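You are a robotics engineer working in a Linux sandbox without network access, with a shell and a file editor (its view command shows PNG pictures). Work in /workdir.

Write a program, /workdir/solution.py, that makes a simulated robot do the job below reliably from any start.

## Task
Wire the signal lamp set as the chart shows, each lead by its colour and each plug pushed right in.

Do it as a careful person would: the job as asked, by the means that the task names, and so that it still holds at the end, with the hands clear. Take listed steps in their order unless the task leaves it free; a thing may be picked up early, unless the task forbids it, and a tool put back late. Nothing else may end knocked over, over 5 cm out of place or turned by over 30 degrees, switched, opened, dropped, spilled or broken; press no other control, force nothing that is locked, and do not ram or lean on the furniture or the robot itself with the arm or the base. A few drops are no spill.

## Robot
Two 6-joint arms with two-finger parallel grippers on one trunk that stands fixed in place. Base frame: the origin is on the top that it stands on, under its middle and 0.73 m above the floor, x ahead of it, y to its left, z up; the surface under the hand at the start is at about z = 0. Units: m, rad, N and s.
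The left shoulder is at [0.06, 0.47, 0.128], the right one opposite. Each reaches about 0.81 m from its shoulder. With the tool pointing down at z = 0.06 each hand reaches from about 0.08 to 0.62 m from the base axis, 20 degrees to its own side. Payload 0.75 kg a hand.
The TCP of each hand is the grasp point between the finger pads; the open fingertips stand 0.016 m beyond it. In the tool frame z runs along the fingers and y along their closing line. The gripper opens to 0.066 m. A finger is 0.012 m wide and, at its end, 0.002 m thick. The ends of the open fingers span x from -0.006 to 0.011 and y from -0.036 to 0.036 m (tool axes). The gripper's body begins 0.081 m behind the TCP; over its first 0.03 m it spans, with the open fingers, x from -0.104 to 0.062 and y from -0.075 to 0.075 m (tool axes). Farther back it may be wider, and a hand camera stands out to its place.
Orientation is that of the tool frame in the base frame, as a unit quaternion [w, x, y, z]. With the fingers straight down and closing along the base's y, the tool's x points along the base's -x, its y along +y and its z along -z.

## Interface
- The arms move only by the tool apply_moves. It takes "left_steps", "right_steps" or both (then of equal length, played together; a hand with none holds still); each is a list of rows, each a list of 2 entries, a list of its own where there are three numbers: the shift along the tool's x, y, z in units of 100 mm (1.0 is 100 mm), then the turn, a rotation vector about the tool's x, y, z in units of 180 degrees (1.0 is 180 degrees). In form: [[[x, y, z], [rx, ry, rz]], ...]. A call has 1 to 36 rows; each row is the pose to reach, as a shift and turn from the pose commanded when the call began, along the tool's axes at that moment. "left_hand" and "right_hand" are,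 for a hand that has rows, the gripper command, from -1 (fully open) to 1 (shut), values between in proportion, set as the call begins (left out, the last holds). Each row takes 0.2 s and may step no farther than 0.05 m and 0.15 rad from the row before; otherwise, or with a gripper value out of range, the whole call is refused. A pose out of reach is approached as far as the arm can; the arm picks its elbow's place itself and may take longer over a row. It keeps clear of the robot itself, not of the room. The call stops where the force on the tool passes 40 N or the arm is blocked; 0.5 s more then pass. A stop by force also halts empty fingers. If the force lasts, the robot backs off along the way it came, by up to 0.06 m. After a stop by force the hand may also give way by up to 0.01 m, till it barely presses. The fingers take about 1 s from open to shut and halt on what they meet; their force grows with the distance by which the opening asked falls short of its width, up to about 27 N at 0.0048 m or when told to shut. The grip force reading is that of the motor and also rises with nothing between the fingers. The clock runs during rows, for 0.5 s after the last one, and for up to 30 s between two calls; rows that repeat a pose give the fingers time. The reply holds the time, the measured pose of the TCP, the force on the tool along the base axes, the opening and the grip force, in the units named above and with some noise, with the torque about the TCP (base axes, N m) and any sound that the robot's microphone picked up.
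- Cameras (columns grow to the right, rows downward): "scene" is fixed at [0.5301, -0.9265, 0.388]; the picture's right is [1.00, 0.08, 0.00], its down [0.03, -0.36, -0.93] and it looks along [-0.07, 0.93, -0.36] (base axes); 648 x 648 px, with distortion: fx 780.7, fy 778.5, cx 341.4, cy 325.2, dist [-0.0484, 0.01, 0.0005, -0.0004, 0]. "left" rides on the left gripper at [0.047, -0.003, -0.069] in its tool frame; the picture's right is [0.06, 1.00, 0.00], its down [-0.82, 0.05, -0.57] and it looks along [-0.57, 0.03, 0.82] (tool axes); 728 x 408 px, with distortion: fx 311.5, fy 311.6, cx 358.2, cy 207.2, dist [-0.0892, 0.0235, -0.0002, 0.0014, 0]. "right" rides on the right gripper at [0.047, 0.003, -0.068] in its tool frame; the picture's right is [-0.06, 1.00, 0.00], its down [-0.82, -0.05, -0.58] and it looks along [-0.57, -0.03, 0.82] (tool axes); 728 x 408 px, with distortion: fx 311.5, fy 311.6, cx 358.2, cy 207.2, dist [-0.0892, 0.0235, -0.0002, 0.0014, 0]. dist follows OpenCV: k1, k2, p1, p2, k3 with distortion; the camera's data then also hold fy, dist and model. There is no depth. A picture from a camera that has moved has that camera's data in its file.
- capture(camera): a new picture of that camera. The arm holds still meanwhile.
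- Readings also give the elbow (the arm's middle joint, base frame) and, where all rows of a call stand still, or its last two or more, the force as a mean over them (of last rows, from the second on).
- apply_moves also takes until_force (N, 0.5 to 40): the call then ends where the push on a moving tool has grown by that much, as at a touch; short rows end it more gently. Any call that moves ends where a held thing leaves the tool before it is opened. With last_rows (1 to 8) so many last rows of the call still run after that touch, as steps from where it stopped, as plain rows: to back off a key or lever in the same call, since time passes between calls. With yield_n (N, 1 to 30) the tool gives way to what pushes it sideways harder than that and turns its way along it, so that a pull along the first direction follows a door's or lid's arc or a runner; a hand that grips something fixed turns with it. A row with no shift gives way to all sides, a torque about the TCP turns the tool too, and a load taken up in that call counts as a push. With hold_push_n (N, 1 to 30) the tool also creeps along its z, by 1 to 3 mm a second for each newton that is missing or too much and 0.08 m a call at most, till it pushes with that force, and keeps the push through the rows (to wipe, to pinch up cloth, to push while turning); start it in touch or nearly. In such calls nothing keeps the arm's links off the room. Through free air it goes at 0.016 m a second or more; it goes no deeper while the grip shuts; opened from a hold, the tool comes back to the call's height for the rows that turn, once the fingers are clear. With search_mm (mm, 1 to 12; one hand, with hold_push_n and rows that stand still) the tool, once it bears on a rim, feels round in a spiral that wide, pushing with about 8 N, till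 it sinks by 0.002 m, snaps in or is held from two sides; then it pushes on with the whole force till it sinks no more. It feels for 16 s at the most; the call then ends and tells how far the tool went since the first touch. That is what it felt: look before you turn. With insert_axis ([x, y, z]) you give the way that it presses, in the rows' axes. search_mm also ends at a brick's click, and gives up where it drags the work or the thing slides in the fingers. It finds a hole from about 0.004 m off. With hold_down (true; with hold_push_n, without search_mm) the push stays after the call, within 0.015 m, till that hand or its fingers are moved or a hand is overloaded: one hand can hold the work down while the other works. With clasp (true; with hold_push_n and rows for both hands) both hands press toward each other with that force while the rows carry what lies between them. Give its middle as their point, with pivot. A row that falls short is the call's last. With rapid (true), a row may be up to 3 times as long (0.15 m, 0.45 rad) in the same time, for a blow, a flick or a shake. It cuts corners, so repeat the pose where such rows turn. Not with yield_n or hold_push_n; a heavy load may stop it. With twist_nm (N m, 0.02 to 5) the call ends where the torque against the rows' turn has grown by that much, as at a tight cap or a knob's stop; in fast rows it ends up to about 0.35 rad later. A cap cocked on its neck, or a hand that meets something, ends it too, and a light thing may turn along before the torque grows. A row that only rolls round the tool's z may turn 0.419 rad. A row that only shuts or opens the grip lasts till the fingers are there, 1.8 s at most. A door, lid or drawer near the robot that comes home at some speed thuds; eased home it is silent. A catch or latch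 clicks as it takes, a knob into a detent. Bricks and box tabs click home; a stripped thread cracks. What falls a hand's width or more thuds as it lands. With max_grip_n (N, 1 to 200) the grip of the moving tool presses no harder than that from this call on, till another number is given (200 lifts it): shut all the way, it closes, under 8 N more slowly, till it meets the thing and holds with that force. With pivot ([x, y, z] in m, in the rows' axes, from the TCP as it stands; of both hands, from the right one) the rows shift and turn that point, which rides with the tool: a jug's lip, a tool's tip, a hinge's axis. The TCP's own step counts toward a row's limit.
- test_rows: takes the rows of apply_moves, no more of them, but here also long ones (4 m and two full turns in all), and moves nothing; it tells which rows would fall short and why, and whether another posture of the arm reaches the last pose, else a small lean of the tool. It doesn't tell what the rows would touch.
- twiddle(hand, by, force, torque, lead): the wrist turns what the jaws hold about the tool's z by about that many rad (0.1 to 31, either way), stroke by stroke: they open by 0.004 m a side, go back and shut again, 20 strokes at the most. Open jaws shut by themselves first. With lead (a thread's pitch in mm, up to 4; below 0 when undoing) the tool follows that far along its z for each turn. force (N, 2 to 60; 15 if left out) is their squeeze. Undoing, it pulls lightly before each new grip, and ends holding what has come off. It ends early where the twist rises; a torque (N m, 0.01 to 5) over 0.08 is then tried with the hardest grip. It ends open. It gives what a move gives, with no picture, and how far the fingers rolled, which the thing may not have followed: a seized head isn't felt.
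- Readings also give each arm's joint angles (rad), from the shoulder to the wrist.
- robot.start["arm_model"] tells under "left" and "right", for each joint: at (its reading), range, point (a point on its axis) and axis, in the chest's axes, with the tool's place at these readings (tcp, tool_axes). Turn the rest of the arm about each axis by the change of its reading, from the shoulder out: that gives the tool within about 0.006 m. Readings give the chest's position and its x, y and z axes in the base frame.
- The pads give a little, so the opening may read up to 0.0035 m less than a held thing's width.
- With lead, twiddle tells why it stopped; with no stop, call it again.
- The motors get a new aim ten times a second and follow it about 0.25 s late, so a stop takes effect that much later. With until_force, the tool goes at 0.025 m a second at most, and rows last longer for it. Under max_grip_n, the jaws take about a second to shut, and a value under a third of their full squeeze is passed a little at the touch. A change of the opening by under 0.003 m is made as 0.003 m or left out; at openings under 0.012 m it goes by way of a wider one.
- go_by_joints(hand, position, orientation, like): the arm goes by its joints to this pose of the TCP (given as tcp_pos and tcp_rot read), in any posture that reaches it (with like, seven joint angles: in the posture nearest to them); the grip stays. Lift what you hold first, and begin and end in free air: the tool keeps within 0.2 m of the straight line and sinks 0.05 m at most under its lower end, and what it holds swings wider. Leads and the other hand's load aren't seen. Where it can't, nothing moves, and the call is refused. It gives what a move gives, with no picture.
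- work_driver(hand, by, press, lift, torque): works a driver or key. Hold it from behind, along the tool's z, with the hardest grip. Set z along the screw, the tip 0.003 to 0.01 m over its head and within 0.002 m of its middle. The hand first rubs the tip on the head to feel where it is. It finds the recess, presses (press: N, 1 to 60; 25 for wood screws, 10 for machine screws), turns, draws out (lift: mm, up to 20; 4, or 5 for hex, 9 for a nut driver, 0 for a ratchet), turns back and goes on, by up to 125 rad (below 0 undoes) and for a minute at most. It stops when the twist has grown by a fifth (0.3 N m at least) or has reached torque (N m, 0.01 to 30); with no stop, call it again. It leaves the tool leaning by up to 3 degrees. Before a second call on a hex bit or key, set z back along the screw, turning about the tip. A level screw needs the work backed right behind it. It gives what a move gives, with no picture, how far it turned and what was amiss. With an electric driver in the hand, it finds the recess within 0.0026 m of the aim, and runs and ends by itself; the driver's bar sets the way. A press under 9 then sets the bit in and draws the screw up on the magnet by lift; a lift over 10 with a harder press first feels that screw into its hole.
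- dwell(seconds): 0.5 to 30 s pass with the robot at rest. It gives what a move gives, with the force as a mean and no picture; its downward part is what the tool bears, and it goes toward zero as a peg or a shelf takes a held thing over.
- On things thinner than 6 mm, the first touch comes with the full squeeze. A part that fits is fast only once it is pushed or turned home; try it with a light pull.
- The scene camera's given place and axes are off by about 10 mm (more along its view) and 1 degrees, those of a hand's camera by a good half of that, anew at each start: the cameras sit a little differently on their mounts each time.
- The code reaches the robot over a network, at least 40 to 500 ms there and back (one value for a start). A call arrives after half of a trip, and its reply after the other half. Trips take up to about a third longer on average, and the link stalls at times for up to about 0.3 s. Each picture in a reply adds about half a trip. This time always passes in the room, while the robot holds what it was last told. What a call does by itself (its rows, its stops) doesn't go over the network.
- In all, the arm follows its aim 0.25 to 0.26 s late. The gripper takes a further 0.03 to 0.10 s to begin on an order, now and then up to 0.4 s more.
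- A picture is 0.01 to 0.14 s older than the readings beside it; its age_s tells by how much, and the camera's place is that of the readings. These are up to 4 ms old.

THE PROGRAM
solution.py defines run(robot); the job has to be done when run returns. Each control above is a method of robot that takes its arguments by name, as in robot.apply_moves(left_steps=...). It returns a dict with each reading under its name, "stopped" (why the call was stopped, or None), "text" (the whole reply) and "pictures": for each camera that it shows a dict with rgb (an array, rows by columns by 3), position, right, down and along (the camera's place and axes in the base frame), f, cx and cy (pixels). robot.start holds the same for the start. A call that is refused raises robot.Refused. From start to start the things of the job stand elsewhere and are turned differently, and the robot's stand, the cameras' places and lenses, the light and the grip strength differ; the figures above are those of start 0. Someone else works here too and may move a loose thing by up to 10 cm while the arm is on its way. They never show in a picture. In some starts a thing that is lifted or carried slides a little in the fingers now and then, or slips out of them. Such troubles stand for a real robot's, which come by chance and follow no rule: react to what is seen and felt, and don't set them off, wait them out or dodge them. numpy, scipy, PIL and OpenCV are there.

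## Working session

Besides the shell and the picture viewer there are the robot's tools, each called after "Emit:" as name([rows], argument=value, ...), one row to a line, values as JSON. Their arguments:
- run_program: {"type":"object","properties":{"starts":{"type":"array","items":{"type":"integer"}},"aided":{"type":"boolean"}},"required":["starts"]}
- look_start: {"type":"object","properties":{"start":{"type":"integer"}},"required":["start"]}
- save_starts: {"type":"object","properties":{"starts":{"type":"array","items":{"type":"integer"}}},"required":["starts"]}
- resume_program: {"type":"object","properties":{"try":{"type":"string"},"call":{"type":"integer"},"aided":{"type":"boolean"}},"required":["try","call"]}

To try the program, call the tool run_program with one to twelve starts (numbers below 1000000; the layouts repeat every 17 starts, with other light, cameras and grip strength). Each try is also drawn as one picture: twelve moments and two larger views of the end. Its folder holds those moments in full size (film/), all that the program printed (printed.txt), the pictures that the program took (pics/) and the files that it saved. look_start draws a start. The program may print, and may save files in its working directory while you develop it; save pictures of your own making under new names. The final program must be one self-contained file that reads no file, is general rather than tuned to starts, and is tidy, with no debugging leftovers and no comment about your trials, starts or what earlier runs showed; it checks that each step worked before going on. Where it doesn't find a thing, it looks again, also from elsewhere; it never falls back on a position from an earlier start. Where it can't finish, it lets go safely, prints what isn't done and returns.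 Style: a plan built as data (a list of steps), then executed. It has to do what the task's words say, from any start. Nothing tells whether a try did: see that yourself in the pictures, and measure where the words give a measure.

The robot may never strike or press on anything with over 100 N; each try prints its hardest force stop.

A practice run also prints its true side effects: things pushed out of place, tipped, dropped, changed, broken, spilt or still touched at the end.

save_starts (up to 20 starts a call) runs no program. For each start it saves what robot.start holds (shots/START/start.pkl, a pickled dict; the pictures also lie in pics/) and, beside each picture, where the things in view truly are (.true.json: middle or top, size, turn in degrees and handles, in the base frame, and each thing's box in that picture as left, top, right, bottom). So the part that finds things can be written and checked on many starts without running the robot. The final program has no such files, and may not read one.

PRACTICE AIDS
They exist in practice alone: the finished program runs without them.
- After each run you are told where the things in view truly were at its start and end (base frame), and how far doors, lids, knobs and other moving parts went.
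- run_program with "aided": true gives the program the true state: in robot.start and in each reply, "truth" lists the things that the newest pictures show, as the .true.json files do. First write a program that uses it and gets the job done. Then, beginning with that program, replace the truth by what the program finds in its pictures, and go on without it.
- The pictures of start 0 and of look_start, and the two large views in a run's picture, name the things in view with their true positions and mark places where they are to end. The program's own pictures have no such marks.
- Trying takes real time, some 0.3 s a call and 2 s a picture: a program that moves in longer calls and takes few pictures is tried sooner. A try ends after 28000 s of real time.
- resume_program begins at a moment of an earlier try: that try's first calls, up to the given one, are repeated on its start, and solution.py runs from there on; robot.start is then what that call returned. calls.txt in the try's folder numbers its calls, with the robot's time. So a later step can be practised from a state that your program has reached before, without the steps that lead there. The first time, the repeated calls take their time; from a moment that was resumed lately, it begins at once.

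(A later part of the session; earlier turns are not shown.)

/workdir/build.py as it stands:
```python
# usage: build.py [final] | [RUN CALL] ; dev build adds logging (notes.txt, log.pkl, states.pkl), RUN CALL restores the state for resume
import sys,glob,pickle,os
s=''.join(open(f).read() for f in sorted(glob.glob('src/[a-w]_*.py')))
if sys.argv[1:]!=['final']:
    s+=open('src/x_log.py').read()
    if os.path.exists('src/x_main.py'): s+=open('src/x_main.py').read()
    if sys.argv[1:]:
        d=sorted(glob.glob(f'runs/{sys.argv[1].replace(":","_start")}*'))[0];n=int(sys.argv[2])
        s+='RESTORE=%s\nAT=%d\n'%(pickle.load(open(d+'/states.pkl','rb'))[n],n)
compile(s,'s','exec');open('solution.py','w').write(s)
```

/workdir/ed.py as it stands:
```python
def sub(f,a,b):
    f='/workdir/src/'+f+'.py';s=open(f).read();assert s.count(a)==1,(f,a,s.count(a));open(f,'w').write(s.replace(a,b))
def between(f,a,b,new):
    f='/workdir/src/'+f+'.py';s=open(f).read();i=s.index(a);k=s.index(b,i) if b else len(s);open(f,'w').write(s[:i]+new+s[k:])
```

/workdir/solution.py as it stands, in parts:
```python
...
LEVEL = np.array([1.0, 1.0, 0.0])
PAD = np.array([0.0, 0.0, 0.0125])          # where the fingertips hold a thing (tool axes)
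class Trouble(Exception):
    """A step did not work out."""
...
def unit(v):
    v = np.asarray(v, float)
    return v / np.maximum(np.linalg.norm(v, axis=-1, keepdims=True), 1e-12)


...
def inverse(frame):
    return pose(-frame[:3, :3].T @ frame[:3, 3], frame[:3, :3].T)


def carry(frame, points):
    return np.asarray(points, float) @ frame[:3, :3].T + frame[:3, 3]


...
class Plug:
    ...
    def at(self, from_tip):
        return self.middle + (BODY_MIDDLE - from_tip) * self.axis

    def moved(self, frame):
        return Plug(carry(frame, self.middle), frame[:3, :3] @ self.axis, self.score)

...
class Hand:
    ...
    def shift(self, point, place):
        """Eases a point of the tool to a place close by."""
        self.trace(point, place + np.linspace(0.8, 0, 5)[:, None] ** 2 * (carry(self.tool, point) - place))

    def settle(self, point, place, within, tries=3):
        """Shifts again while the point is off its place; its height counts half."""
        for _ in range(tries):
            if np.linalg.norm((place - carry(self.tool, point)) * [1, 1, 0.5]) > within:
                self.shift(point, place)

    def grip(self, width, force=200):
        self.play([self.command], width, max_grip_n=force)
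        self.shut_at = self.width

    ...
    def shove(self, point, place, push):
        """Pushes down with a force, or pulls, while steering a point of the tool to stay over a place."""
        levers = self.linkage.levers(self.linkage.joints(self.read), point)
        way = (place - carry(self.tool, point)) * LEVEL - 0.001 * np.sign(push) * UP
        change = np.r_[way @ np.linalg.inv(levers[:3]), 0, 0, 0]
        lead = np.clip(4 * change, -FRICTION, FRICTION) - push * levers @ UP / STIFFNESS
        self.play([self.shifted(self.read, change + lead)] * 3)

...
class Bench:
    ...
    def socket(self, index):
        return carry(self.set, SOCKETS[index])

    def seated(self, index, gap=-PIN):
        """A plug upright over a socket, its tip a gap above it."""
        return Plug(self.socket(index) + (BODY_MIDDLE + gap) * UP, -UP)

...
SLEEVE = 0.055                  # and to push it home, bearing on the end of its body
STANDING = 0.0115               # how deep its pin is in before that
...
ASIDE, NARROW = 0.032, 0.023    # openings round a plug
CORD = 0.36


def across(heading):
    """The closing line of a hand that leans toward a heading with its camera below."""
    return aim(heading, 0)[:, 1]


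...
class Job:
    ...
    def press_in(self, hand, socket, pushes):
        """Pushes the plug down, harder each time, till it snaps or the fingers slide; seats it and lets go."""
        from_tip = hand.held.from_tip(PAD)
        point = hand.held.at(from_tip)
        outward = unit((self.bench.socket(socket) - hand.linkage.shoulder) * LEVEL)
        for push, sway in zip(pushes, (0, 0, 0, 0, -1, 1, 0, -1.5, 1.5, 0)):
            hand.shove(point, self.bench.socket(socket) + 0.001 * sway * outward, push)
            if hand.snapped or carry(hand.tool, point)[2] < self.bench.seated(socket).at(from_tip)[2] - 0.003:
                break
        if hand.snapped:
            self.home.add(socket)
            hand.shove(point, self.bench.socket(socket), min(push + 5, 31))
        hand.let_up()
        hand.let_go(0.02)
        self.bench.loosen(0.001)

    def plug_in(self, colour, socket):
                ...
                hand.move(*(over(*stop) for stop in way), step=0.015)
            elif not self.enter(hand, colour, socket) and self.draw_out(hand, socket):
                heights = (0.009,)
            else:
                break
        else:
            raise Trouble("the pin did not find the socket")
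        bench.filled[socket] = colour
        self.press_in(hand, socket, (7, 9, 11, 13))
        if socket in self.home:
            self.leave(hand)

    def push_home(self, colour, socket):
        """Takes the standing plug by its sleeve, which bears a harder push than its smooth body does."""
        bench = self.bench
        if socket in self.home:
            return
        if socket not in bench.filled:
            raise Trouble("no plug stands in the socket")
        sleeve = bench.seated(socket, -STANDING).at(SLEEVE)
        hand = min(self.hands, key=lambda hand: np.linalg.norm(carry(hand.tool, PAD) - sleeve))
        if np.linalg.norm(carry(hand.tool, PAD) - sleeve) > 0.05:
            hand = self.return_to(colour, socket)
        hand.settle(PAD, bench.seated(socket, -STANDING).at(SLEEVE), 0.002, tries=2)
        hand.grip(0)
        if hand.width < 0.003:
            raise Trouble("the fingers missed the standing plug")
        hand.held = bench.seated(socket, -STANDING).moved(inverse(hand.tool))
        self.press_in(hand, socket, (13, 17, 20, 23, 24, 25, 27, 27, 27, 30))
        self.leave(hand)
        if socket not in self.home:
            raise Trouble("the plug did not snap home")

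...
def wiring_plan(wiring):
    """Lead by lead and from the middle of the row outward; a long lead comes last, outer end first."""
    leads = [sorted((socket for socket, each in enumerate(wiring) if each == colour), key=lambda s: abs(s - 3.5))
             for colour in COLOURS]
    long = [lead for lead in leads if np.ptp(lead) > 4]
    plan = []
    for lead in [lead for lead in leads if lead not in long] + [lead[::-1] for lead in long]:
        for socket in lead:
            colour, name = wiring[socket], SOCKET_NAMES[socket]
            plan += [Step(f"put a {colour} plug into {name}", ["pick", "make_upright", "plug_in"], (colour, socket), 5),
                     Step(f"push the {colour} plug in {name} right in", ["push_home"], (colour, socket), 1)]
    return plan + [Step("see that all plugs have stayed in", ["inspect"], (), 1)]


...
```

```bash
cd /workdir && cat src/a_base.py; cat src/x_log.py src/x_main.py
```

```text
"""Wires the signal lamp set as its chart shows.

The hands' cameras find the set, which also serves to put the arms' readings right, and the chart gives
each socket's colour. From that a plan is built. Each plug is picked up, made upright in the fingers
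(by a swing about its pin, or by passing it to the other hand), guided into its socket by sight and
pushed till it snaps. At the end all plugs are looked at again and the hands are taken away.
"""
from collections import namedtuple
from copy import copy

import cv2
import numpy as np
from scipy import ndimage
from scipy.spatial.transform import Rotation

UP = np.array([0.0, 0.0, 1.0])
LEVEL = np.array([1.0, 1.0, 0.0])
PAD = np.array([0.0, 0.0, 0.0125])          # where the fingertips hold a thing (tool axes)


class Trouble(Exception):
    """A step did not work out."""


def cheapest(options):
    """Of (cost, choice) pairs, the choice with the least finite cost, else None."""
    cost, choice = min(options, key=lambda option: option[0], default=(np.inf, None))
    return choice if np.isfinite(cost) else None


def thriftiest(options, more):
    """The least (cost, choice) once more(choice) is added, which is worked out only where it matters."""
    best = (np.inf, None)
    for cost, choice in sorted(options, key=lambda option: option[0]):
        if cost < best[0]:
            best = min(best, (cost + more(choice), choice), key=lambda option: option[0])
    return best


# ---------------------------------------------------------------- geometry

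def unit(v):
    v = np.asarray(v, float)
    return v / np.maximum(np.linalg.norm(v, axis=-1, keepdims=True), 1e-12)


def turn(rotvec):
    return cv2.Rodrigues(np.array(rotvec, float))[0]


def turn_of(matrix):
    return Rotation.from_matrix(matrix[:3, :3]).as_rotvec()


def pose(place=(0, 0, 0), axes=None):
    frame = np.eye(4)
    frame[:3, 3] = place
    if axes is not None:
        frame[:3, :3] = axes
    return frame


def inverse(frame):
    return pose(-frame[:3, :3].T @ frame[:3, 3], frame[:3, :3].T)


def carry(frame, points):
    return np.asarray(points, float) @ frame[:3, :3].T + frame[:3, 3]


def nudge(change, about=(0, 0, 0)):
    """The motion that turns by change[3:] about a point and shifts by change[:3]."""
    axes = turn(change[3:])
    return pose(np.add(about, change[:3]) - axes @ about, axes)


def aim(heading, tilt):
    """Tool axes: fingers tilted from straight down toward a heading, camera below (degrees)."""
    return turn(np.radians(heading) * UP) @ turn([0, np.radians(180 - tilt), 0])


def put(point, place, axes):
    """The tool pose with these axes that has a point of the tool at a place."""
    return pose(np.asarray(place) - axes @ point, axes)


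def heading_of(v):
    return np.degrees(np.arctan2(v[1], v[0]))


# -------------------------------------------------------------- kinematics

class Linkage:
    """An arm's joints: swing, upper arm's rise, elbow, forearm roll, wrist bend, tool roll."""

    LOW = np.radians([-170, 5, 16, -170, 16, -170])
    HIGH = np.radians([170, 170, 160, 170, 120, 170])

    def __init__(self, model, chest):
        points = np.array(model["point"])
        self.shoulder = points[1] + chest
        self.upper = np.linalg.norm(points[3] - points[1])
        self.fore = np.linalg.norm(points[5] - points[3])
        self.hand = np.linalg.norm(np.array(model["tcp"]) - points[5])

    def links(self, q):
        """Elbow, wrist and tool pose at these joint angles."""
        axes = turn([0, 0, q[0]]) @ turn([0, -q[1], 0])
        elbow = self.shoulder + self.upper * axes[:, 0]
        axes = axes @ turn([0, q[2], 0])
        wrist = elbow + self.fore * axes[:, 0]
        axes = axes @ turn([q[3], 0, 0]) @ turn([0, q[4], 0]) @ turn([q[5], 0, 0])
        tool = pose(wrist + self.hand * axes[:, 0], axes @ turn([0, np.pi / 2, 0]))
        return elbow, wrist, tool

    def tool(self, q):
        return self.links(q)[2]

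    def joints(self, tool):
        """Joint angles for a tool pose; the elbow comes out straight where it is too far."""
        reach = tool[:3, 3] - self.hand * tool[:3, 2] - self.shoulder
        span = np.linalg.norm(reach)
        cosine = (span ** 2 - self.upper ** 2 - self.fore ** 2) / (2 * self.upper * self.fore)
        elbow = np.arccos(np.clip(cosine, -1, 1))
        rise = np.arcsin(reach[2] / span) + np.arctan2(
            self.fore * np.sin(elbow), self.upper + self.fore * np.cos(elbow))
        swing = np.arctan2(reach[1], reach[0])
        forearm = turn([0, 0, swing]) @ turn([0, elbow - rise, 0])
        w = forearm.T @ tool[:3, :3] @ turn([0, -np.pi / 2, 0])
        return np.array([swing, rise, elbow, np.arctan2(w[1, 0], -w[2, 0]),
                         np.arccos(np.clip(w[0, 0], -1, 1)), np.arctan2(w[0, 1], w[0, 2])])

    def slack(self, tool):
        """Degrees left to the nearest joint limit; negative where the pose is out of reach."""
        q = self.joints(tool)
        return np.degrees(min(np.min(q - self.LOW), np.min(self.HIGH - q)))

    def levers(self, q, point=PAD):
        """How a point of the tool moves with each joint, a row for each."""
        place = carry(self.tool(q), point)
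        return np.array([carry(self.tool(q + step), point) - place for step in np.eye(6) * 1e-5]) / 1e-5

    def drawn_in(self, tool):
        """The pose, shifted level toward the shoulder as far as it lies beyond an easy reach."""
        reach = tool[:3, 3] - self.hand * tool[:3, 2] - self.shoulder
        level = np.sqrt((0.985 * (self.upper + self.fore)) ** 2 - reach[2] ** 2)
        return pose(reach * LEVEL * min(level / np.hypot(*reach[:2]) - 1, 0)) @ tool

    def between(self, first, last, share):
        """A pose on the way by the joints, no lower than the straight way would be."""
        q = (1 - share) * self.joints(first) + share * self.joints(last)
        tool = self.tool(q)
        sag = (1 - share) * first[2, 3] + share * last[2, 3] - tool[2, 3]
        q[1] += max(sag, 0) / np.hypot(*(tool[:3, 3] - self.shoulder)[:2])
        return self.tool(q)


# ---------------------------------------------------------------- pictures

def camera_pose(picture):
    axes = np.column_stack([picture["right"], picture["down"], picture["along"]])
    return pose(picture["position"], Rotation.from_matrix(axes).as_matrix())


class View:
    """A picture with its lens, and the camera's pose in the frame that is worked in."""

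    def __init__(self, picture, frame=None):
        self.rgb = np.asarray(picture["rgb"], np.float32)
        self.focal = np.array([picture["f"], picture.get("fy", picture["f"])])
        self.centre = np.array([picture["cx"], picture["cy"]])
        self.dist = np.array(picture.get("dist", np.zeros(5)), float)
        self.frame = camera_pose(picture) if frame is None else frame
        self.clear = np.ones(self.rgb.shape[:2], np.float32)

    def project(self, points, frame=None):
        p = carry(inverse(self.frame if frame is None else frame), points)
        depth = np.maximum(p[..., 2], 1e-4)
        x, y = p[..., 0] / depth, p[..., 1] / depth
        r2 = np.minimum(x * x + y * y, 3.0)
        k1, k2, p1, p2, k3 = self.dist
        radial = 1 + r2 * (k1 + r2 * (k2 + r2 * k3))
        xc, yc = np.clip(x, -2, 2), np.clip(y, -2, 2)
        bent = np.stack([x * radial + 2 * p1 * xc * yc + p2 * (r2 + 2 * xc * xc),
                         y * radial + 2 * p2 * xc * yc + p1 * (r2 + 2 * yc * yc)], -1)
        return bent * self.focal + self.centre

    def at_height(self, pixels, height):
        """Where the rays through some pixels reach a height."""
        flat = (np.asarray(pixels, float).reshape(-1, 1, 2) - self.centre) / self.focal
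        xy = cv2.undistortPoints(flat, np.eye(3), self.dist).reshape(-1, 2)
        rays, eye = np.column_stack([xy, np.ones(len(xy))]) @ self.frame[:3, :3].T, self.frame[:3, 3]
        return eye + rays * (height - eye[2]) / rays[:, 2:]

    def covered(self, corners, margin=0):
        """The pixels that a body with these corners covers, with so many more round them."""
        mask = np.zeros_like(self.clear)
        if carry(inverse(self.frame), corners)[:, 2].min() > 0.02:
            cv2.fillConvexPoly(mask, cv2.convexHull(np.round(self.project(corners)).astype(np.int32)), 1)
        return cv2.dilate(mask, disc(margin))

    def hide(self, corners):
        self.clear = self.clear * (1 - self.covered(corners))


def sample(image, pixels):
    """Values of an image at pixels (any shape, x and y last); zero outside it."""
    flat = np.clip(pixels, -9, 9999).reshape(-1, 2).astype(np.float32)
    padded = np.zeros((-(-len(flat) // 1024) * 1024, 2), np.float32)
    padded[:len(flat)] = flat
    values = cv2.remap(image, padded.reshape(-1, 1024, 2), None, cv2.INTER_LINEAR)
    return values.reshape(len(padded), -1)[:len(flat)].reshape(pixels.shape[:-1] + image.shape[2:])


def blur(image, sigma):
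    return cv2.GaussianBlur(image, (0, 0), sigma)


def disc(radius):
    return cv2.getStructuringElement(cv2.MORPH_ELLIPSE, (2 * radius + 1, 2 * radius + 1))


def ramp(value, low, high):
    return np.clip((value - low) / (high - low), 0, 1).astype(np.float32)


def fit_outline(field, clear, outline, start, spread, reaches, contrast, now=None):
    """Moves a model till its outline lies on the edges where a field falls off.

    outline(parameters) gives pixels on the outline and their outward normals. Returns the
    parameters and, for each point, whether it is in view and whether it lies on an edge.
    """
    start, spread = np.array(start, float), np.array(spread, float)
    now = start if now is None else now
    for reach in reaches:
        points, normals = outline(now)
        offsets = np.arange(-reach - 1.5, reach + 1.6, 0.5)
        probes = points[:, None] + offsets[:, None] * normals[:, None]
        values = field(probes)
        free = sample(clear, probes) > 0.99
        fall = (values[:, :-4] - values[:, 4:]) * (free[:, :-4] & free[:, 4:])
        offsets = offsets[2:-2]
        peaks = (fall[:, 1:-1] >= fall[:, :-2]) & (fall[:, 1:-1] >= fall[:, 2:])
        appeal = np.minimum(fall[:, 1:-1], 3 * contrast) * np.exp(-0.7 * (offsets[1:-1] / reach) ** 2)
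        best = np.argmax(appeal * peaks, axis=1) + 1
        rows = np.arange(len(points))
        before, peak, after = fall[rows, best - 1], fall[rows, best], fall[rows, best + 1]
        fine = np.clip((after - before) / np.maximum(2 * peak - before - after, 1e-6), -1, 1) / 4
        edges = points + (offsets[best] + fine)[:, None] * normals
        trust = ramp(peak, 0.4 * contrast, contrast) * peaks[rows, best - 1]
        slopes = np.column_stack([
            np.sum((outline(now + step)[0] - points) * normals, 1) / 0.01
            for step in np.diag(spread * 0.01)])
        gaps = np.sum((edges - points) * normals, 1)
        change = np.zeros(len(now))
        for _ in range(4):
            weight = trust / (1 + ((gaps - slopes @ change) / (0.3 * reach)) ** 2)
            change = np.linalg.solve(slopes.T @ (slopes * weight[:, None]) + np.eye(len(now)),
                                     slopes.T @ (weight * gaps) + (start - now) / spread)
        now = now + change * spread
    on_edge = (trust > 0.5) & (np.abs(gaps - slopes @ change) < 1.2)
    return now, free.all(axis=1), on_edge


def sideways(first, second):
    """Unit normals on the left of the picture's steps from first to second."""
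    step = unit(second - first)
    return np.stack([step[..., 1], -step[..., 0]], -1)



def angle_between(a, b):
    return np.degrees(np.arccos(np.clip(unit(a) @ unit(b), -1, 1)))


def wrap(degrees):
    return (degrees + 180) % 360 - 180




import pickle, inspect, time, traceback
from copy import deepcopy
np.set_printoptions(precision=4,suppress=True,linewidth=200)
class Abort(BaseException):pass
TROUBLES=[];MOST=14;LOG=[];MOVES=[];STATES={};NOTES=[];J=[None];COL=[None]
def say(*a): NOTES.append(' '.join(str(x) for x in a))
class Spy:
    def __init__(s,r,n=0): s.r=r;s.start=r.start;s.Refused=r.Refused;s.n=n;s.clock=0
    def capture(s,camera):
        J[0] and keep(J[0]);r=s.r.capture(camera=camera);s.n+=1;d=dict(r['pictures'][camera]);d['rgb']=cv2.imencode('.jpg',d['rgb'],[cv2.IMWRITE_JPEG_QUALITY,97,cv2.IMWRITE_JPEG_SAMPLING_FACTOR,cv2.IMWRITE_JPEG_SAMPLING_FACTOR_444])[1]
        e=dict(cam=camera,pic=d,truth=r.get('truth'),tag=tag(),n=s.n)
        if J[0]:
            e.update(set=J[0].bench.set,filled=dict(J[0].bench.filled))
            for h in J[0].hands:
                if h.side==camera:e.update(read=h.read,tool=h.tool,width=h.width,mount=h.mount,given=h.given,held=h.held and (h.held.middle,h.held.axis))
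        LOG.append(e);say(s.n,'PIC',len(LOG)-1,camera,e['tag']);return r
    def apply_moves(s,**k):
        J[0] and keep(J[0]);r=s.r.apply_moves(**k);s.n+=1;h='left' if 'left_steps' in k else 'right';s.clock=r['clock']
        MOVES.append(dict(n=s.n,side=h,tag=tag(),args=k,reply={a:b for a,b in r.items() if a.startswith(h) or a=='clock'}))
        ex=[l[:150] for l in r['text'].split('\n') if not l.startswith(('left_','right_','chest','clock','left joints','right joints','stops so far'))]
        say(s.n,h[0],tag(),len(k[h+'_steps']),r[h+'_tcp_pos'],'F',r[h+'_ft_force'],'w',r[h+'_grip_width'],round(r[h+'_gripper_force']),*ex);return r
def tag():
    f=inspect.currentframe().f_back.f_back;o=[]
    while f and f.f_code.co_name not in('main','run'):o.append(f.f_code.co_name);f=f.f_back
    return '/'.join(n for n in o[::-1] if n not in('play','follow','capture','look','w','move','execute','attempt','<genexpr>','trace','apply_moves'))
def spy(cls,name,after):
    f=getattr(cls,name) if cls else globals()[name]
    def w(*a,**k):
        r=f(*a,**k);after(r,*a,**k);return r
    setattr(cls,name,w) if cls else globals().__setitem__(name,w)
TS=[None]
def truth_of(col,p):
    for e in LOG:
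        for x in e['truth'] or []:
            if x['name']=='signal lamp set':TS[0]=pose([*x['centre'][:2],0],turn([0,0,np.radians(x['yaw']-90)]))
    T=[x for x in LOG[-1]['truth'] or [] if x['name']==col+' plug']
    if not T or TS[0] is None:return 'tilt %.0f'%angle_between(p.axis,-UP)
    p=p.moved(TS[0]@inverse(J[0].bench.set))
    x=min(T,key=lambda x:np.linalg.norm(x['centre']-p.at(.0285)))
    return 'err %s tilt %.0f/%s z%s'%(((p.at(.0285)-x['centre'])*1e3).round(1),angle_between(p.axis,-UP),x['tilt'],x['centre'][2])
_tr=Hand.trace
def trace(h,pt,pl,**k):
    q=h.linkage.joints(h.read);l=h.lead[:3]/FRICTION[:3];want=(pl[-1]-carry(h.tool,pt))@np.linalg.inv(h.linkage.levers(q,pt)[:3]);_tr(h,pt,pl,**k)
    say('   off',((carry(h.tool,pt)-pl[-1])*1e3).round(1))
Hand.trace=trace
spy(Hand,'shove',lambda r,h,pt,pl,f:say('   %dN'%f,((carry(h.tool,pt)-pl)*1e3).round(1)))
spy(Job,'choose_plug',lambda r,j,*a:say('   pick',r[0].side,r[2],'q',np.degrees(r[0].linkage.joints(r[3])).round(),'lean %.0f'%np.degrees(np.arcsin(r[3][2,1]))))
def hs(p): return '%.1f@%.0f d%.1f s%.2f'%(p.from_tip(PAD)*1e3,p.angle,(p.middle-PAD)@np.cross([0,1,0],p.axis)*1e3,p.score)
spy(None,'find_held',lambda r,v,c,e:say('   held',hs(e),'->',hs(r)))
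spy(Job,'check_grip',lambda r,j,h,c,*a,**k:h.held and say('   grip',r,truth_of(c,h.held.moved(h.tool)),'tip',(carry(inverse(j.bench.set)@h.tool,h.held.at(0))*1e3).round(1)))
spy(Job,'loose_plugs',lambda r,j,v,c,*a,**k:[say('   ',c,(1e3*carry(inverse(j.bench.set),p.middle)).round().astype(int),'h%.0f s%.2f'%(heading_of(p.axis),p.score)) for p in r if c==COL[0]])
spy(Job,'enter',lambda r,*a:say('   entered',r))
spy(Job,'hover',lambda r,j,h,c,*a:say('   corded',r,truth_of(c,h.held.moved(h.tool))))
_learn=Bench.learn
def learn(b,h,v,s):
    d=0 if b.set is None else ((s.pivot-carry(b.set@inverse(s.frame),s.pivot))*1e3).round(1)
    _learn(b,h,v,s);say('   face %d/%d'%(s.hits,s.misses),d,'set',b.state[:2],round(np.degrees(b.state[2]),1),np.degrees(h.offsets).round(1))
Bench.learn=learn
def keep(job):
    STATES[job.robot.n]=deepcopy(dict(job={k:v for k,v in vars(job).items() if k not in('robot','hands','bench')},bench={k:v for k,v in vars(job.bench).items() if k!='hands'},hands=[{k:v for k,v in vars(h).items() if k not in('robot','linkage','model','text')} for h in job.hands]))
def plain(x):
    if isinstance(x,Plug):return 'Plug(%s,%s,%r)'%(x.middle.tolist(),x.axis.tolist(),float(x.score))
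    if isinstance(x,np.ndarray):return 'np.array(%s)'%x.tolist()
    if isinstance(x,np.generic):return repr(x.item())
    if isinstance(x,dict):return '{'+','.join(plain(k)+':'+plain(v) for k,v in x.items())+'}'
    if isinstance(x,(list,tuple)):return '['+','.join(map(plain,x))+']'
    return repr(x)
def step(name):
    f=getattr(Job,name)
    def w(j,*a):
        COL[0]=a and a[0];keep(j);say('==',j.robot.n,name,*a)
        try: return f(j,*a)
        except Trouble as t:
            say('!!',t);print(j.robot.n,end=' ');TROUBLES.append(t)
            if len(TROUBLES)>=MOST:raise Abort(str(t))
            raise
        except Exception as t:
            say('!! BUG',t);print(traceback.format_exc()[-700:]);TROUBLES.append(t)
            if len(TROUBLES)>=MOST:raise Abort(str(t))
            raise
    setattr(Job,name,w)
for n in('find_set','read_chart','pick','make_upright','plug_in','push_home','inspect','recover'):step(n)
_init=Job.__init__
def init(j,r):
    _init(j,r);J[0]=j
    if RESTORE:
        vars(j).update(RESTORE['job']);vars(j.bench).update(RESTORE['bench'])
        for h,d in zip(j.hands,RESTORE['hands']):vars(h).update(d)
Job.__init__=init
RESTORE=None;AT=0;main=run
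def run(robot):
    try: main(Spy(robot,AT))
    except (Exception,Abort): print(traceback.format_exc()[-600 if len(TROUBLES)<MOST else -90:])
    finally:
        pickle.dump(LOG,open('log.pkl','wb'));pickle.dump(MOVES,open('moves.pkl','wb'));open('notes.txt','w').write('\n'.join(NOTES)+'\n');pickle.dump({k:plain(v) for k,v in STATES.items()},open('states.pkl','wb'))
        print('home',J[0].home,'filled',len(J[0].bench.filled),'pics',len(LOG))
_ex=execute;UNTIL=None
def execute(job,step):
    if RESTORE and job.wiring and (step in SURVEY or step.arguments and step.arguments[1] in job.home):return True
    r=_ex(job,step)
    if UNTIL in job.home:TROUBLES.extend([0]*MOST);raise Abort('done')
    return r
DROP=0;RNG=[None];DROPS=[]
_am=Spy.apply_moves
def apply_moves(s,**k):
    r=_am(s,**k);side='left' if 'left_steps' in k else 'right';h=J[0].hands[side=='right'];t=MOVES[-1]['tag']
    if RNG[0] is None:RNG[0]=np.random.default_rng(int(1e4*s.start['left_tcp_pos'][0])+int(LOG[0]['pic']['f']*100))
    if h.held and r[side+'_grip_width']>.009 and not r['stopped'] and len(DROPS)<4 and not any(w in t for w in('shove','grip','bear','let_up','lay_down')) and RNG[0].random()<DROP:
        DROPS.append(t);say('!! DROP',t);print('DROP',t.split('/')[-2:],end=' ');z=[[[0,0,0],[0,0,0]]]
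        _am(s,**{side+'_steps':z,side+'_hand':0.4});r=_am(s,**{side+'_steps':z,side+'_hand':1})
    return r
Spy.apply_moves=apply_moves
```

```bash
cd /workdir && cat notes.py; ls runs | grep 034; for s in 109 126 130; do echo == $s; d=$(ls -d runs/034_start$s*); grep -n -B16 "fingers missed the standing" $d/notes.txt | cut -c1-170 | head -20; done
```

```text
# notes.py RUN [from to] : compact view of a run's notes
import sys,glob,re
d=sorted(glob.glob(f'runs/{sys.argv[1].replace(":","_start")}*'))[0];a,b=(map(int,sys.argv[2:4]) if sys.argv[3:] else (0,9999));n=0;o=''
for l in open(d+'/notes.txt'):
    l=l.rstrip();m=re.match(r'(== )?(\d+) ',l)
    if m:n=int(m[2])
    if not a<=n<=b:continue
    l=re.sub(r'\[\s+','[',l);l=re.sub(r'\s+\]',']',l);l=re.sub(r',? +',' ',l);l=re.sub(r'(\w+/)+(\w+/\w+)',r'\2',l)
    if re.match(r'\d+ [lr] ',l):
        if re.search(r'travel',l) and len(l.split())<=13:continue
        l=re.sub(r'-?0\.\d{3,4}\b',lambda m:'%.0f'%(1e3*float(m[0])),l)
    l=re.sub(r' w 11 3[012]\b','',l);l=re.sub(r'F \[(\S+) (\S+) (\S+)\]',lambda m:'F%.0f,%.0f,%.0f'%tuple(map(float,m.groups())),l);l=re.sub(r'(left|right) \S*check_grip','',l)
    if l.startswith(' face'):l=l.split(' set ')[0]
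    if l.startswith(' held'):l=' held'+l.split('->')[1]
    o+=(' |' if l[0]==' ' else '\n')+l[:170]
print(o)
034_start109
034_start111
034_start113
034_start114
034_start115
034_start116
034_start117
034_start118
034_start126
034_start128
034_start130
034_start133
== 109
550-   face 43/0 [0.1 0.2 0.2] set [0.4275 0.0463] 10.1 [ 0.1 -0.4 -0.5  0.7  0.4  0.8]
551-   entered True
552-314 l work_through/plug_in/press_in/shove 3 [0.4431, 0.2296, 0.0781] F [4.9, -3.7, 3.4] w 0.0108 33
553-   7N [ 0.2  0.2 29.4]
554-315 l work_through/plug_in/press_in/shove 3 [0.4426, 0.2306, 0.0745] F [0.7, -0.6, 6.8] w 0.0108 33
555-   9N [-0.4  1.3 25.7]
556-316 l work_through/plug_in/press_in/shove 3 [0.4432, 0.2303, 0.0726] F [-3.1, 0.3, 12.1] w 0.0108 33
557-   11N [ 0.1  1.2 23.7]
558-317 l work_through/plug_in/press_in/shove 3 [0.4436, 0.23, 0.0704] F [-1.0, -0.6, 11.8] w 0.0108 33
559-   13N [ 0.3  1.1 21.4]
560-318 l work_through/plug_in/press_in/let_up 2 [0.4435, 0.2299, 0.0706] F [3.1, -3.0, -4.3] w 0.0108 32
561-319 l work_through/plug_in/press_in/let_go/grip 1 [0.4425, 0.2297, 0.0702] F [-2.8, 1.4, 0.2] w 0.0197 0
562-== 319 push_home yellow 7
563-320 l work_through/push_home/settle/shift 7 [0.4434, 0.229, 0.0946] F [3.4, -0.6, -0.7] w 0.0197 0
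564-   off [0.2 1.1 2.4]
565-321 l work_through/push_home/grip 1 [0.443, 0.2296, 0.0964] F [2.7, 0.6, 0.1] w 0.0013 33
566:!! the fingers missed the standing plug
== 126
290-168 r work_through/plug_in/press_in/shove 3 [0.4843, -0.0218, 0.0762] F [-2.9, -4.5, 6.0] w 0.0109 33
291-   7N [ 0.5 -0.7 30.3]
292-169 r work_through/plug_in/press_in/shove 3 [0.4842, -0.0216, 0.0754] F [-3.4, -3.6, 9.6] w 0.0109 32
293-   9N [ 0.3 -0.6 29.5]
294-170 r work_through/plug_in/press_in/shove 3 [0.4842, -0.0216, 0.0749] F [-3.0, -3.3, 11.9] w 0.0109 32
295-   11N [ 0.3 -0.6 29. ]
296-171 r work_through/plug_in/press_in/shove 3 [0.4844, -0.0215, 0.0741] F [-0.7, -1.4, 14.8] w 0.0109 33
297-   13N [ 0.5 -0.5 28.2]
298-172 r work_through/plug_in/press_in/let_up 2 [0.4845, -0.0217, 0.074] F [1.3, 1.6, -1.4] w 0.0109 33
299-173 r work_through/plug_in/press_in/let_go/grip 1 [0.4834, -0.0227, 0.0738] F [5.4, 4.8, 0.3] w 0.0198 0
300-== 173 push_home black 2
301-174 r work_through/push_home/settle/shift 7 [0.4823, -0.0237, 0.0854] F [3.6, 3.1, -1.9] w 0.0198 0
302-   off [-1.3 -1.5 -4. ]
303-175 r work_through/push_home/settle/shift 7 [0.4851, -0.0214, 0.0935] F [3.0, 2.4, -1.0] w 0.0198 0
304-   off [1.6 0.9 4.3]
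305-176 r work_through/push_home/grip 1 [0.4852, -0.0201, 0.0968] F [3.8, 4.4, -3.6] w 0.0013 32
306:!! the fingers missed the standing plug
== 130
105-62 r work_through/plug_in/press_in/shove 3 [0.494, 0.01, 0.0805] F [5.9, 4.7, 7.7] w 0.0108 33
106-   7N [-0.   0.3 31.1]
107-63 r work_through/plug_in/press_in/shove 3 [0.4933, 0.0094, 0.0759] F [-0.1, 0.4, 6.8] w 0.0108 33
108-   9N [-0.8 -0.4 26.4]
109-64 r work_through/plug_in/press_in/shove 3 [0.4937, 0.0095, 0.0741] F [-5.2, -5.5, 12.9] w 0.0108 33
110-   11N [-0.5 -0.3 24.5]
111-65 r work_through/plug_in/press_in/shove 3 [0.494, 0.0097, 0.0736] F [-4.5, -5.5, 15.5] w 0.0108 33
112-   13N [-0.2 -0.2 24. ]
113-66 r work_through/plug_in/press_in/let_up 2 [0.494, 0.0096, 0.0738] F [0.5, 0.4, -1.8] w 0.0108 33
114-67 r work_through/plug_in/press_in/let_go/grip 1 [0.4935, 0.0088, 0.0732] F [0.1, -1.2, 0.0] w 0.0198 0
115-== 67 push_home red 3
116-68 r work_through/push_home/settle/shift 7 [0.4928, 0.0101, 0.0864] F [4.2, 3.3, -1.8] w 0.0198 0
117-   off [-1.8 -0.  -6.6]
118-69 r work_through/push_home/settle/shift 7 [0.4948, 0.0114, 0.098] F [-0.3, -0.6, -2.2] w 0.0198 0
119-   off [0.4 1.3 5.1]
120-70 r work_through/push_home/grip 1 [0.4954, 0.0117, 0.0999] F [1.7, 3.4, 0.5] w 0.0012 33
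121:!! the fingers missed the standing plug
```

```bash
cd /workdir && for s in 113 115; do echo == $s; d=$(ls -d runs/034_start$s*); grep -n -B34 "did not snap" $d/notes.txt | cut -c1-150 | head -36; done
```

```text
== 113
272-157 r work_through/plug_in/press_in/shove 3 [0.4896, -0.0408, 0.0749] F [-5.5, -4.0, 17.9] w 0.0106 33
273-   13N [-0.7 -0.3 26.6]
274-158 r work_through/plug_in/press_in/let_up 2 [0.4896, -0.0409, 0.0751] F [3.9, 2.7, 3.5] w 0.0106 34
275-159 r work_through/plug_in/press_in/let_go/grip 1 [0.4887, -0.0414, 0.0747] F [-3.0, -3.0, -1.0] w 0.0198 0
276-== 159 push_home black 2
277-160 r work_through/push_home/settle/shift 7 [0.4914, -0.0375, 0.0936] F [5.0, 4.0, -1.0] w 0.0198 0
278-   off [1.1 1.7 2.1]
279-161 r work_through/push_home/settle/shift 7 [0.4892, -0.0402, 0.0888] F [5.7, 4.3, -2.3] w 0.0198 0
280-   off [-1.3 -1.1 -2.8]
281-162 r work_through/push_home/grip 1 [0.489, -0.0404, 0.0897] F [4.8, 4.1, -0.5] w 0.0053 33
282-163 r work_through/push_home/press_in/shove 3 [0.4889, -0.0403, 0.0895] F [3.4, 3.4, 15.0] w 0.0053 33
283-   13N [-0.1  0.1 41.4]
284-164 r work_through/push_home/press_in/shove 3 [0.4889, -0.0402, 0.0895] F [0.1, 0.9, 16.6] w 0.0053 33
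285-   17N [-0.1  0.1 41.3]
286-165 r work_through/push_home/press_in/shove 3 [0.4888, -0.0401, 0.0895] F [-0.8, 0.8, 20.8] w 0.0053 33
287-   20N [-0.2  0.2 41.3]
288-166 r work_through/push_home/press_in/shove 3 [0.4888, -0.04, 0.0894] F [-0.9, 0.8, 24.3] w 0.0053 33
289-   23N [-0.2  0.2 41.2]
290-167 r work_through/push_home/press_in/shove 3 [0.4888, -0.0401, 0.0895] F [7.0, 8.4, 22.8] w 0.0053 33
291-   24N [ 0.5  0.8 41.3]
292-168 r work_through/push_home/press_in/shove 3 [0.4887, -0.0399, 0.0894] F [-4.1, -3.6, 25.6] w 0.0053 33
293-   25N [-1.1 -0.5 41.1]
294-169 r work_through/push_home/press_in/shove 3 [0.4887, -0.0398, 0.0894] F [-2.9, -0.9, 25.9] w 0.0053 33
295-   27N [-0.3  0.3 41.1]
296-170 r work_through/push_home/press_in/shove 3 [0.4887, -0.0398, 0.0894] F [11.0, 12.3, 25.1] w 0.0053 34
297-   27N [ 0.7  1.3 41.1]
298-171 r work_through/push_home/press_in/shove 3 [0.4887, -0.0397, 0.0892] F [-5.0, -3.5, 28.0] w 0.0053 33
299-   27N [-1.5 -0.8 40.8]
300-172 r work_through/push_home/press_in/shove 3 [0.4887, -0.0396, 0.0892] F [-3.4, 0.1, 29.0] w 0.0053 33
301-   30N [-0.4  0.2 40.8]
302-173 r work_through/push_home/press_in/let_up 3 [0.4888, -0.0399, 0.0895] F [1.1, 1.2, 1.8] w 0.0053 33
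303-174 r work_through/push_home/press_in/let_go/grip 1 [0.4882, -0.0403, 0.0892] F [1.5, 1.8, -0.1] w 0.0205 0
304-175 r work_through/push_home/leave 5 [0.4775, -0.069, 0.139] F [4.9, 4.1, -0.7] w 0.0205 0
305-176 r work_through/push_home/leave/park/travel 21 [0.4123, -0.4175, 0.2194] F [2.3, 1.0, 0.9] w 0.0205 0
306:!! the plug did not snap home
== 115
739-417 l work_through/plug_in/press_in/shove 3 [0.4752, 0.0944, 0.0783] F [-1.7, 1.6, 10.5] w 0.011 31
740-   11N [-1.6  0.3 28.4]
741-418 l work_through/plug_in/press_in/shove 3 [0.4755, 0.094, 0.0765] F [-3.5, 2.2, 14.6] w 0.011 31
742-   13N [-1.4 -0.  26.5]
743-419 l work_through/plug_in/press_in/let_up 2 [0.4756, 0.0941, 0.0766] F [3.9, -1.1, -2.9] w 0.011 31
744-420 l work_through/plug_in/press_in/let_go/grip 1 [0.4752, 0.0954, 0.0764] F [1.0, -0.8, 0.2] w 0.0198 0
745-== 420 push_home blue 5
746-421 l work_through/push_home/settle/shift 7 [0.4765, 0.0934, 0.0948] F [1.2, -2.2, -2.8] w 0.0198 0
747-   off [-0.3 -0.9  1.4]
748-422 l work_through/push_home/grip 1 [0.4767, 0.0937, 0.0949] F [0.8, -1.9, -0.8] w 0.0051 32
749-423 l work_through/push_home/press_in/shove 3 [0.4766, 0.0939, 0.0945] F [-1.3, 1.5, 16.5] w 0.0051 31
750-   13N [-0.2  0.2 44.6]
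751-424 l work_through/push_home/press_in/shove 3 [0.4768, 0.0945, 0.0942] F [-2.5, 3.0, 17.9] w 0.0051 31
752-   17N [-0.   0.8 44.3]
753-425 l work_through/push_home/press_in/shove 3 [0.4768, 0.0945, 0.0941] F [-0.9, 1.7, 22.2] w 0.0051 31
754-   20N [-0.   0.8 44.2]
755-426 l work_through/push_home/press_in/shove 3 [0.4769, 0.0944, 0.094] F [-0.6, 2.5, 23.7] w 0.0051 31
756-   23N [ 0.   0.7 44.1]
757-427 l work_through/push_home/press_in/shove 3 [0.4769, 0.0944, 0.094] F [7.4, -4.7, 24.1] w 0.0051 31
758-   24N [ 0.8  0.  44.1]
759-428 l work_through/push_home/press_in/shove 3 [0.4762, 0.0947, 0.0904] F [-1.3, 3.9, 23.5] w 0.0055 31
760-   25N [-1.5  1.7 40.4]
761-429 l work_through/push_home/press_in/shove 3 [0.4763, 0.0947, 0.0902] F [-1.2, 1.4, 29.9] w 0.0055 31
762-   27N [-0.8  1.  40.2]
763-430 l work_through/push_home/press_in/shove 3 [0.4763, 0.0948, 0.09] F [4.7, -2.8, 29.8] w 0.0055 31
764-   27N [ 0.3  0.1 40. ]
765-431 l work_through/push_home/press_in/shove 3 [0.4764, 0.0948, 0.0899] F [-5.1, 5.3, 28.0] w 0.0055 31
766-   27N [-2.   2.  39.9]
767-432 l work_through/push_home/press_in/shove 3 [0.4765, 0.0951, 0.09] F [-2.3, 4.5, 31.1] w 0.0055 31
768-   30N [-0.9  1.2 40. ]
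769-433 l work_through/push_home/press_in/let_up 3 [0.4765, 0.0952, 0.0905] F [1.2, -2.8, 2.9] w 0.0055 31
770-434 l work_through/push_home/press_in/let_go/grip 1 [0.4765, 0.0955, 0.0902] F [2.9, -2.7, 0.3] w 0.0205 0
771-435 l work_through/push_home/leave 5 [0.4488, 0.1059, 0.1425] F [4.8, -5.0, 0.9] w 0.0205 0
772-436 l work_through/push_home/leave/park/travel 18 [0.4195, 0.4154, 0.2187] F [3.2, -1.6, 0.0] w 0.0205 0
773:!! the plug did not snap home
```

```bash
cd /workdir && cat > t_push.py <<'E'
import sys,glob,re
for r in sys.argv[1:]:
  for d in sorted(glob.glob(f'runs/{r}*')):
    L=open(d+'/notes.txt').read().split('\n');cur=None;out=[]
    for i,l in enumerate(L):
        if l.startswith('==') :
            if cur and cur[1]: out.append(cur)
            cur=[l.split('push_home')[1].strip(),[]] if 'push_home' in l else None
        if cur and 'press_in/shove' in l:
            m=re.match(r'\s+(-?\d+)N \[(.*)\]',L[i+1]);v=[float(x) for x in m[2].split()]
            F=eval(re.search(r'F (\[.*?\])',l)[1])
            cur[1].append((int(m[1]),v[2],'snap' in l,F[2]))
    print(d[5:],end=': ')
    for n,s in out:
        k=next((i for i,x in enumerate(s) if x[2]),None)
        if k is None: print('[%s NO %.1f>%.1f]'%(n[-1],s[0][1],s[-1][1]),end=' ')
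        else: print('[%s %dN(%.0f) %.1f>%.1f>%.1f]'%(n[-1],s[k][0],s[k][3],s[0][1],s[k][1],s[-1][1]),end=' ')
    print()
E
python t_push.py 028 034
```

```text
028_start101: [6 17N(17) 44.0>41.1>41.1] [1 23N(24) 45.2>39.7>39.7] [7 20N(22) 44.5>40.5>40.5] [0 17N(19) 39.2>37.3>37.3] [5 13N(15) 41.1>41.1>41.1] 
028_start102: [1 13N(13) 43.3>43.3>43.3] [4 23N(21) 45.2>40.4>40.4] [7 17N(17) 42.6>40.4>40.4] [0 20N(21) 45.6>40.4>40.4] [5 23N(23) 46.1>40.2>40.2] 
028_start103: [6 17N(17) 44.8>40.8>40.8] [7 20N(20) 41.5>36.3>36.3] [5 25N(24) 42.4>36.8>36.8] 
028_start104: [3 20N(18) 44.1>39.6>39.6] [6 25N(25) 43.1>36.0>36.0] [1 25N(24) 44.7>41.5>41.5] [4 13N(12) 39.5>39.5>39.5] [7 23N(21) 44.6>40.5>40.5] [0 13N(12) 35.8>35.8>35.8] [5 13N(13) 40.3>40.3>40.3] 
028_start105: [3 13N(12) 38.5>38.5>38.5] [6 17N(16) 43.4>38.2>38.2] [2 20N(19) 46.2>41.3>41.3] [1 20N(19) 42.2>38.6>38.6] [7 25N(23) 44.4>37.0>37.0] [0 17N(17) 44.1>39.7>39.7] [5 17N(15) 43.5>38.2>38.2] 
028_start106: [3 13N(10) 37.5>37.5>37.5] [6 17N(19) 42.4>38.7>38.7] [1 20N(21) 43.0>38.2>38.2] [0 17N(18) 41.4>37.2>37.2] [5 23N(21) 41.6>36.9>36.9] 
028_start107: [2 20N(19) 42.1>37.7>37.7] [1 20N(20) 43.0>38.6>38.6] [5 23N(21) 40.9>38.6>38.6] 
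028_start108: [3 13N(14) 39.2>39.2>39.2] [2 20N(21) 45.6>40.8>40.8] [7 13N(12) 37.7>37.7>37.7] [0 23N(23) 45.0>39.9>39.9] [5 17N(16) 41.8>37.9>37.9] 
028_start110: [6 13N(12) 42.7>42.7>42.7] [4 17N(16) 45.9>41.9>41.9] [7 17N(15) 42.4>38.1>38.1] [0 13N(13) 41.9>41.9>41.9] [5 17N(17) 42.4>38.7>38.7] 
028_start112: [6 20N(18) 41.8>38.0>38.0] [4 20N(20) 41.1>37.8>37.8] [7 20N(20) 38.5>32.8>32.8] [0 13N(12) 41.5>41.5>41.5] 
034_start109: [0 13N(12) 41.1>41.1>39.5] [5 23N(21) 40.8>36.9>35.6] [7 13N(13) 41.4>41.4>41.1] 
034_start111: [3 20N(19) 41.0>36.1>36.0] [6 17N(14) 42.6>38.5>38.1] [4 17N(17) 48.9>44.7>44.6] [0 13N(12) 39.7>39.7>38.8] 
034_start113: [2 NO 41.4>40.8] [1 20N(19) 41.8>38.1>37.6] [4 17N(16) 42.3>38.2>38.2] [7 20N(21) 45.0>39.9>39.9] [5 17N(15) 43.3>39.4>39.4] [2 27N(26) 43.2>38.5>38.3] 
034_start114: [2 20N(19) 44.3>40.0>39.9] [4 17N(16) 44.6>39.8>39.9] [7 17N(17) 42.8>38.3>38.1] [0 20N(22) 41.6>36.8>36.7] [5 27N(27) 42.3>39.4>37.2] 
034_start115: [6 20N(18) 42.8>37.4>37.0] [4 17N(17) 45.6>43.1>43.0] [7 20N(20) 44.0>39.4>37.2] [0 13N(12) 36.7>36.7>36.5] [5 NO 44.6>40.0] [5 25N(23) 43.7>37.2>36.7] 
034_start116: [3 13N(14) 41.0>41.0>41.0] [2 17N(18) 45.5>40.6>40.6] [4 20N(19) 45.6>42.0>40.9] [7 17N(16) 45.0>41.2>41.2] [0 17N(16) 43.5>38.9>38.9] 
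034_start117: [3 17N(18) 47.7>43.3>43.2] [1 13N(14) 40.9>40.9>40.8] [4 20N(20) 46.0>41.6>41.4] [0 20N(19) 45.6>40.7>40.7] [5 17N(18) 41.1>39.2>39.2] 
034_start118: [2 17N(15) 42.3>38.7>38.2] [1 25N(20) 41.0>22.8>9.1] [4 20N(17) 41.9>37.2>36.8] [7 27N(25) 44.9>38.0>37.8] [0 20N(21) 40.4>35.3>35.1] [5 25N(22) 40.1>38.3>36.9] 
034_start126: [3 13N(13) 37.9>37.9>37.8] [4 13N(13) 40.4>40.4>39.0] [7 13N(13) 41.2>41.2>40.3] [0 NO 42.2>42.1] [5 13N(13) 40.6>40.6>40.5] [2 17N(17) 43.1>39.0>38.8] 
034_start128: [6 17N(17) 42.2>38.0>38.0] [2 25N(24) 44.5>36.7>36.5] [4 25N(23) 45.1>37.1>36.2] [7 13N(15) 42.5>42.5>42.5] [0 20N(21) 44.5>39.7>39.6] [5 20N(20) 43.6>38.6>38.6] 
034_start130: [6 17N(16) 43.7>39.5>39.5] [2 17N(16) 44.3>40.3>40.1] [1 17N(20) 37.6>34.8>34.6] [4 23N(22) 44.5>39.5>39.6] [0 20N(19) 42.9>37.9>37.8] [5 25N(25) 42.2>37.7>37.6] [3 NO 43.8>40.1] [3 NO 43.8>43.5] [3 NO 41.7>41.0] 
034_start133: [3 17N(16) 44.0>40.3>40.0] [6 20N(20) 42.3>37.5>37.4] [4 17N(17) 47.5>43.6>43.4] [5 17N(16) 45.6>41.6>41.4] 
```

```bash
cd /workdir && cat > t_sleeve.py <<'E'
import sys,glob,re
import numpy as np
R=[]
for r in sys.argv[1:]:
  for d in sorted(glob.glob(f'runs/{r}*')):
    L=open(d+'/notes.txt').read().split('\n')
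    for i,l in enumerate(L):
        if 'push_home/grip' in l and 'off' in L[i-1]:
            off=[float(x) for x in re.search(r'\[(.*)\]',L[i-1])[1].split()]
            p0=eval(re.search(r'(\[.*?\])',L[i-2])[1]);p1=eval(re.search(r'(\[.*?\])',l)[1]);w=float(re.search(r' w (\S+)',l)[1])
            R.append((off[2]+1e3*(p1[2]-p0[2]),off[2],w*1e3))
R=np.array(sorted(R));print(len(R))
for a in range(-7,9):
    m=(R[:,0]>=a)&(R[:,0]<a+1)
    if m.any():print(a,m.sum(),np.sort(R[m,2]).round(1)[[0,m.sum()//2,-1]], 'creep',(R[m,0]-R[m,1]).mean().round(1))
E
python t_sleeve.py 026 027 028 034; python notes.py 034:118 | grep -A14 "push_home black 1" | cut -c1-200
```

```text
206
-5 1 [5.2 5.2 5.2] creep -2.0
-4 2 [5.  5.3 5.3] creep -0.0
-3 4 [ 5.2  5.6 10.8] creep 0.0
-2 32 [ 4.4  5.3 10.7] creep 0.4
-1 36 [4.1 5.1 5.8] creep 0.3
0 52 [3.9 4.8 5.7] creep 0.4
1 33 [4.2 4.7 5.6] creep 0.4
2 24 [4.  4.5 4.8] creep 0.5
3 9 [3.9 4.6 4.7] creep 0.3
4 8 [1.3 4.4 4.5] creep 1.4
5 2 [4.1 4.1 4.1] creep 1.8
6 2 [1.2 4.6 4.6] creep 1.0
7 1 [1.3 1.3 1.3] creep 3.3
== 210 push_home black 1
211 r settle/shift 7 [462 -149 91] F4,3,-1 w 20 0 | off [-1.7 0.2 -1.3]
212 r push_home/grip 1 [463 -150 92] F4,4,-1 w 11 33
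213 r press_in/shove 3 [463 -150 0.09] F-2,-0,17 w 11 34 | 13N [0.4 -0.5 41.]
214 r press_in/shove 3 [463 -150 90] F-0,0,20 w 11 33 | 17N [0.4 -0.5 40.8]
215 r press_in/shove 3 [463 -150 90] F-1,-1,22 w 11 34 | 20N [0.3 -0.4 40.6]
216 r press_in/shove 3 [463 -150 87] F-2,2,24 w 11 33 | 23N [-0.1 -0.8 38.1]
217 r press_in/shove 3 [462 -151 84] F2,4,21 w 11 33 | 24N [-0. -1.1 35.]
218 r press_in/shove 3 [462 -150 72] F-2,-0,20 heard: snap | 25N [-1.3 -2.5 22.8]
219 r press_in/shove 3 [462 -153 59] F1,1,24 w 11 33 | 30N [-1.1 -4.9 9.1]
220 r press_in/let_up 3 [462 -153 59] F2,0,3 w 11 34
221 r let_go/grip 1 [462 -153 59] F3,2,-1 w 20 0
222 r push_home/leave 5 [451 -182 111] F5,3,-1 w 20 0
223 r park/travel 22 [416 -0.42 219] F5,2,2 w 20 0
== 223 pick yellow 4
```

```bash
cd /workdir && cat > /tmp/e1.py <<'E'
import sys;sys.path.insert(0,'/workdir')
from ed import *
sub('f_job','''        from_tip = hand.held.from_tip(PAD)
        point = hand.held.at(from_tip)
        outward = unit((self.bench.socket(socket) - hand.linkage.shoulder) * LEVEL)
        for push, sway in zip(pushes, (0, 0, 0, 0, -1, 1, 0, -1.5, 1.5, 0)):
            hand.shove(point, self.bench.socket(socket) + 0.001 * sway * outward, push)
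            if hand.snapped or carry(hand.tool, point)[2] < self.bench.seated(socket).at(from_tip)[2] - 0.003:
                break
        if hand.snapped:
            self.home.add(socket)
            hand.shove(point, self.bench.socket(socket), min(push + 5, 31))
''','''        def has_slid():
            return carry(hand.tool, point)[2] < self.bench.seated(socket).at(from_tip)[2] - 0.003

        from_tip, mouth = hand.held.from_tip(PAD), self.bench.socket(socket)
        point, outward = hand.held.at(from_tip), unit((mouth - hand.linkage.shoulder) * LEVEL)
        for push, sway in pushes:
            hand.shove(point, mouth + 0.001 * sway * outward, push)
            if hand.snapped or has_slid():
                break
        if hand.snapped:
            self.home.add(socket)
        if hand.snapped and not has_slid():
            hand.shove(point, mouth, min(push + 5, 32))
''')
sub('f_job','self.press_in(hand, socket, (7, 9, 11, 13))','self.press_in(hand, socket, LIGHT_PUSHES)')
sub('f_job','''CORD = 0.36
''','''CORD = 0.36

# Pushes in N, each with a sway in mm that frees a pin which binds.
LIGHT_PUSHES = (7, 0), (9, 0), (11, 0), (13, 0)
FIRM_PUSHES = ((13, 0), (17, 0), (20, 0), (23, 0), (24, -1), (25, 1), (27, 0), (27, -1.5), (27, 1.5), (30, 0),
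               (30, -1), (30, 1), (32, 0))
''')
sub('f_job','''        hand.settle(PAD, bench.seated(socket, -STANDING).at(SLEEVE), 0.002, tries=2)
        hand.grip(0)
        if hand.width < 0.003:
            raise Trouble("the fingers missed the standing plug")
        hand.held = bench.seated(socket, -STANDING).moved(inverse(hand.tool))
        self.press_in(hand, socket, (13, 17, 20, 23, 24, 25, 27, 27, 27, 30))
''','''        self.take_sleeve(hand, socket)
        self.press_in(hand, socket, FIRM_PUSHES)
''')
sub('f_job','''    def push_home(self, colour, socket):
''','''    def take_sleeve(self, hand, socket):
        """Shuts the fingers on a standing plug's sleeve. Their opening tells it from the body and from the cord."""
        standing = self.bench.seated(socket, -STANDING)
        place = standing.at(SLEEVE)
        for _ in range(4):
            hand.shift(PAD, place)
            hand.settle(PAD, place, 0.002, tries=1)
            hand.grip(0)
            if 0.003 < hand.width < 0.007:
                hand.held = standing.moved(inverse(hand.tool))
                return
            place[2] = carry(hand.tool, PAD)[2] + (0.004 if hand.width > 0.003 else -0.004)
            hand.grip(0.02)
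        raise Trouble("the fingers missed the standing plug")

    def push_home(self, colour, socket):
''')
sub('f_job','["push_home"], (colour, socket), 1)]','["push_home"], (colour, socket), 3)]')
E
python /tmp/e1.py && python build.py && echo "MOST=8" >> solution.py && cat over.py
```

```text
# usage: over.py RUN : one line per plug
import sys,glob,re
for d in sorted(glob.glob(f'runs/{sys.argv[1].replace(":","_start")}*')):
    o='';prev=''
    for l in open(d+'/notes.txt'):
        w=l.split()
        if not w: continue
        if w[0]=='==' and w[2]=='pick':o+=' | %s:%s%s '%(w[1],w[3][:3],w[4])
        elif w[0]=='!!':o+=' ['+l[3:].strip()[:70]+']'
        elif w[0]=='entered':o+='E' if w[1]=='True' else 'e'
        elif w[0]=='corded':o+='c'*(w[1]=='True')
        elif len(w)>2 and w[0].isdigit():
            t=w[-1] if w[1]=='PIC' else w[2]
            o+=next((c for k,c in(('board_views','v'),('pick/grip','P'),('fetch/straddle/shove','F'),('swing/grip','S'),('hand_over/grip','H'),('lay_down/let_go/grip','L'),('push_home/grip','U'),('scene/overlook','O'),('return_to','R')) if t.endswith(k) and (c not in 'OR' or w[1]=='PIC')),'')
        elif re.match(r'\d+N',w[0]) and 'snap' in prev:o+=w[0][:-1]
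        prev=l
    print(d[5:],o)
```

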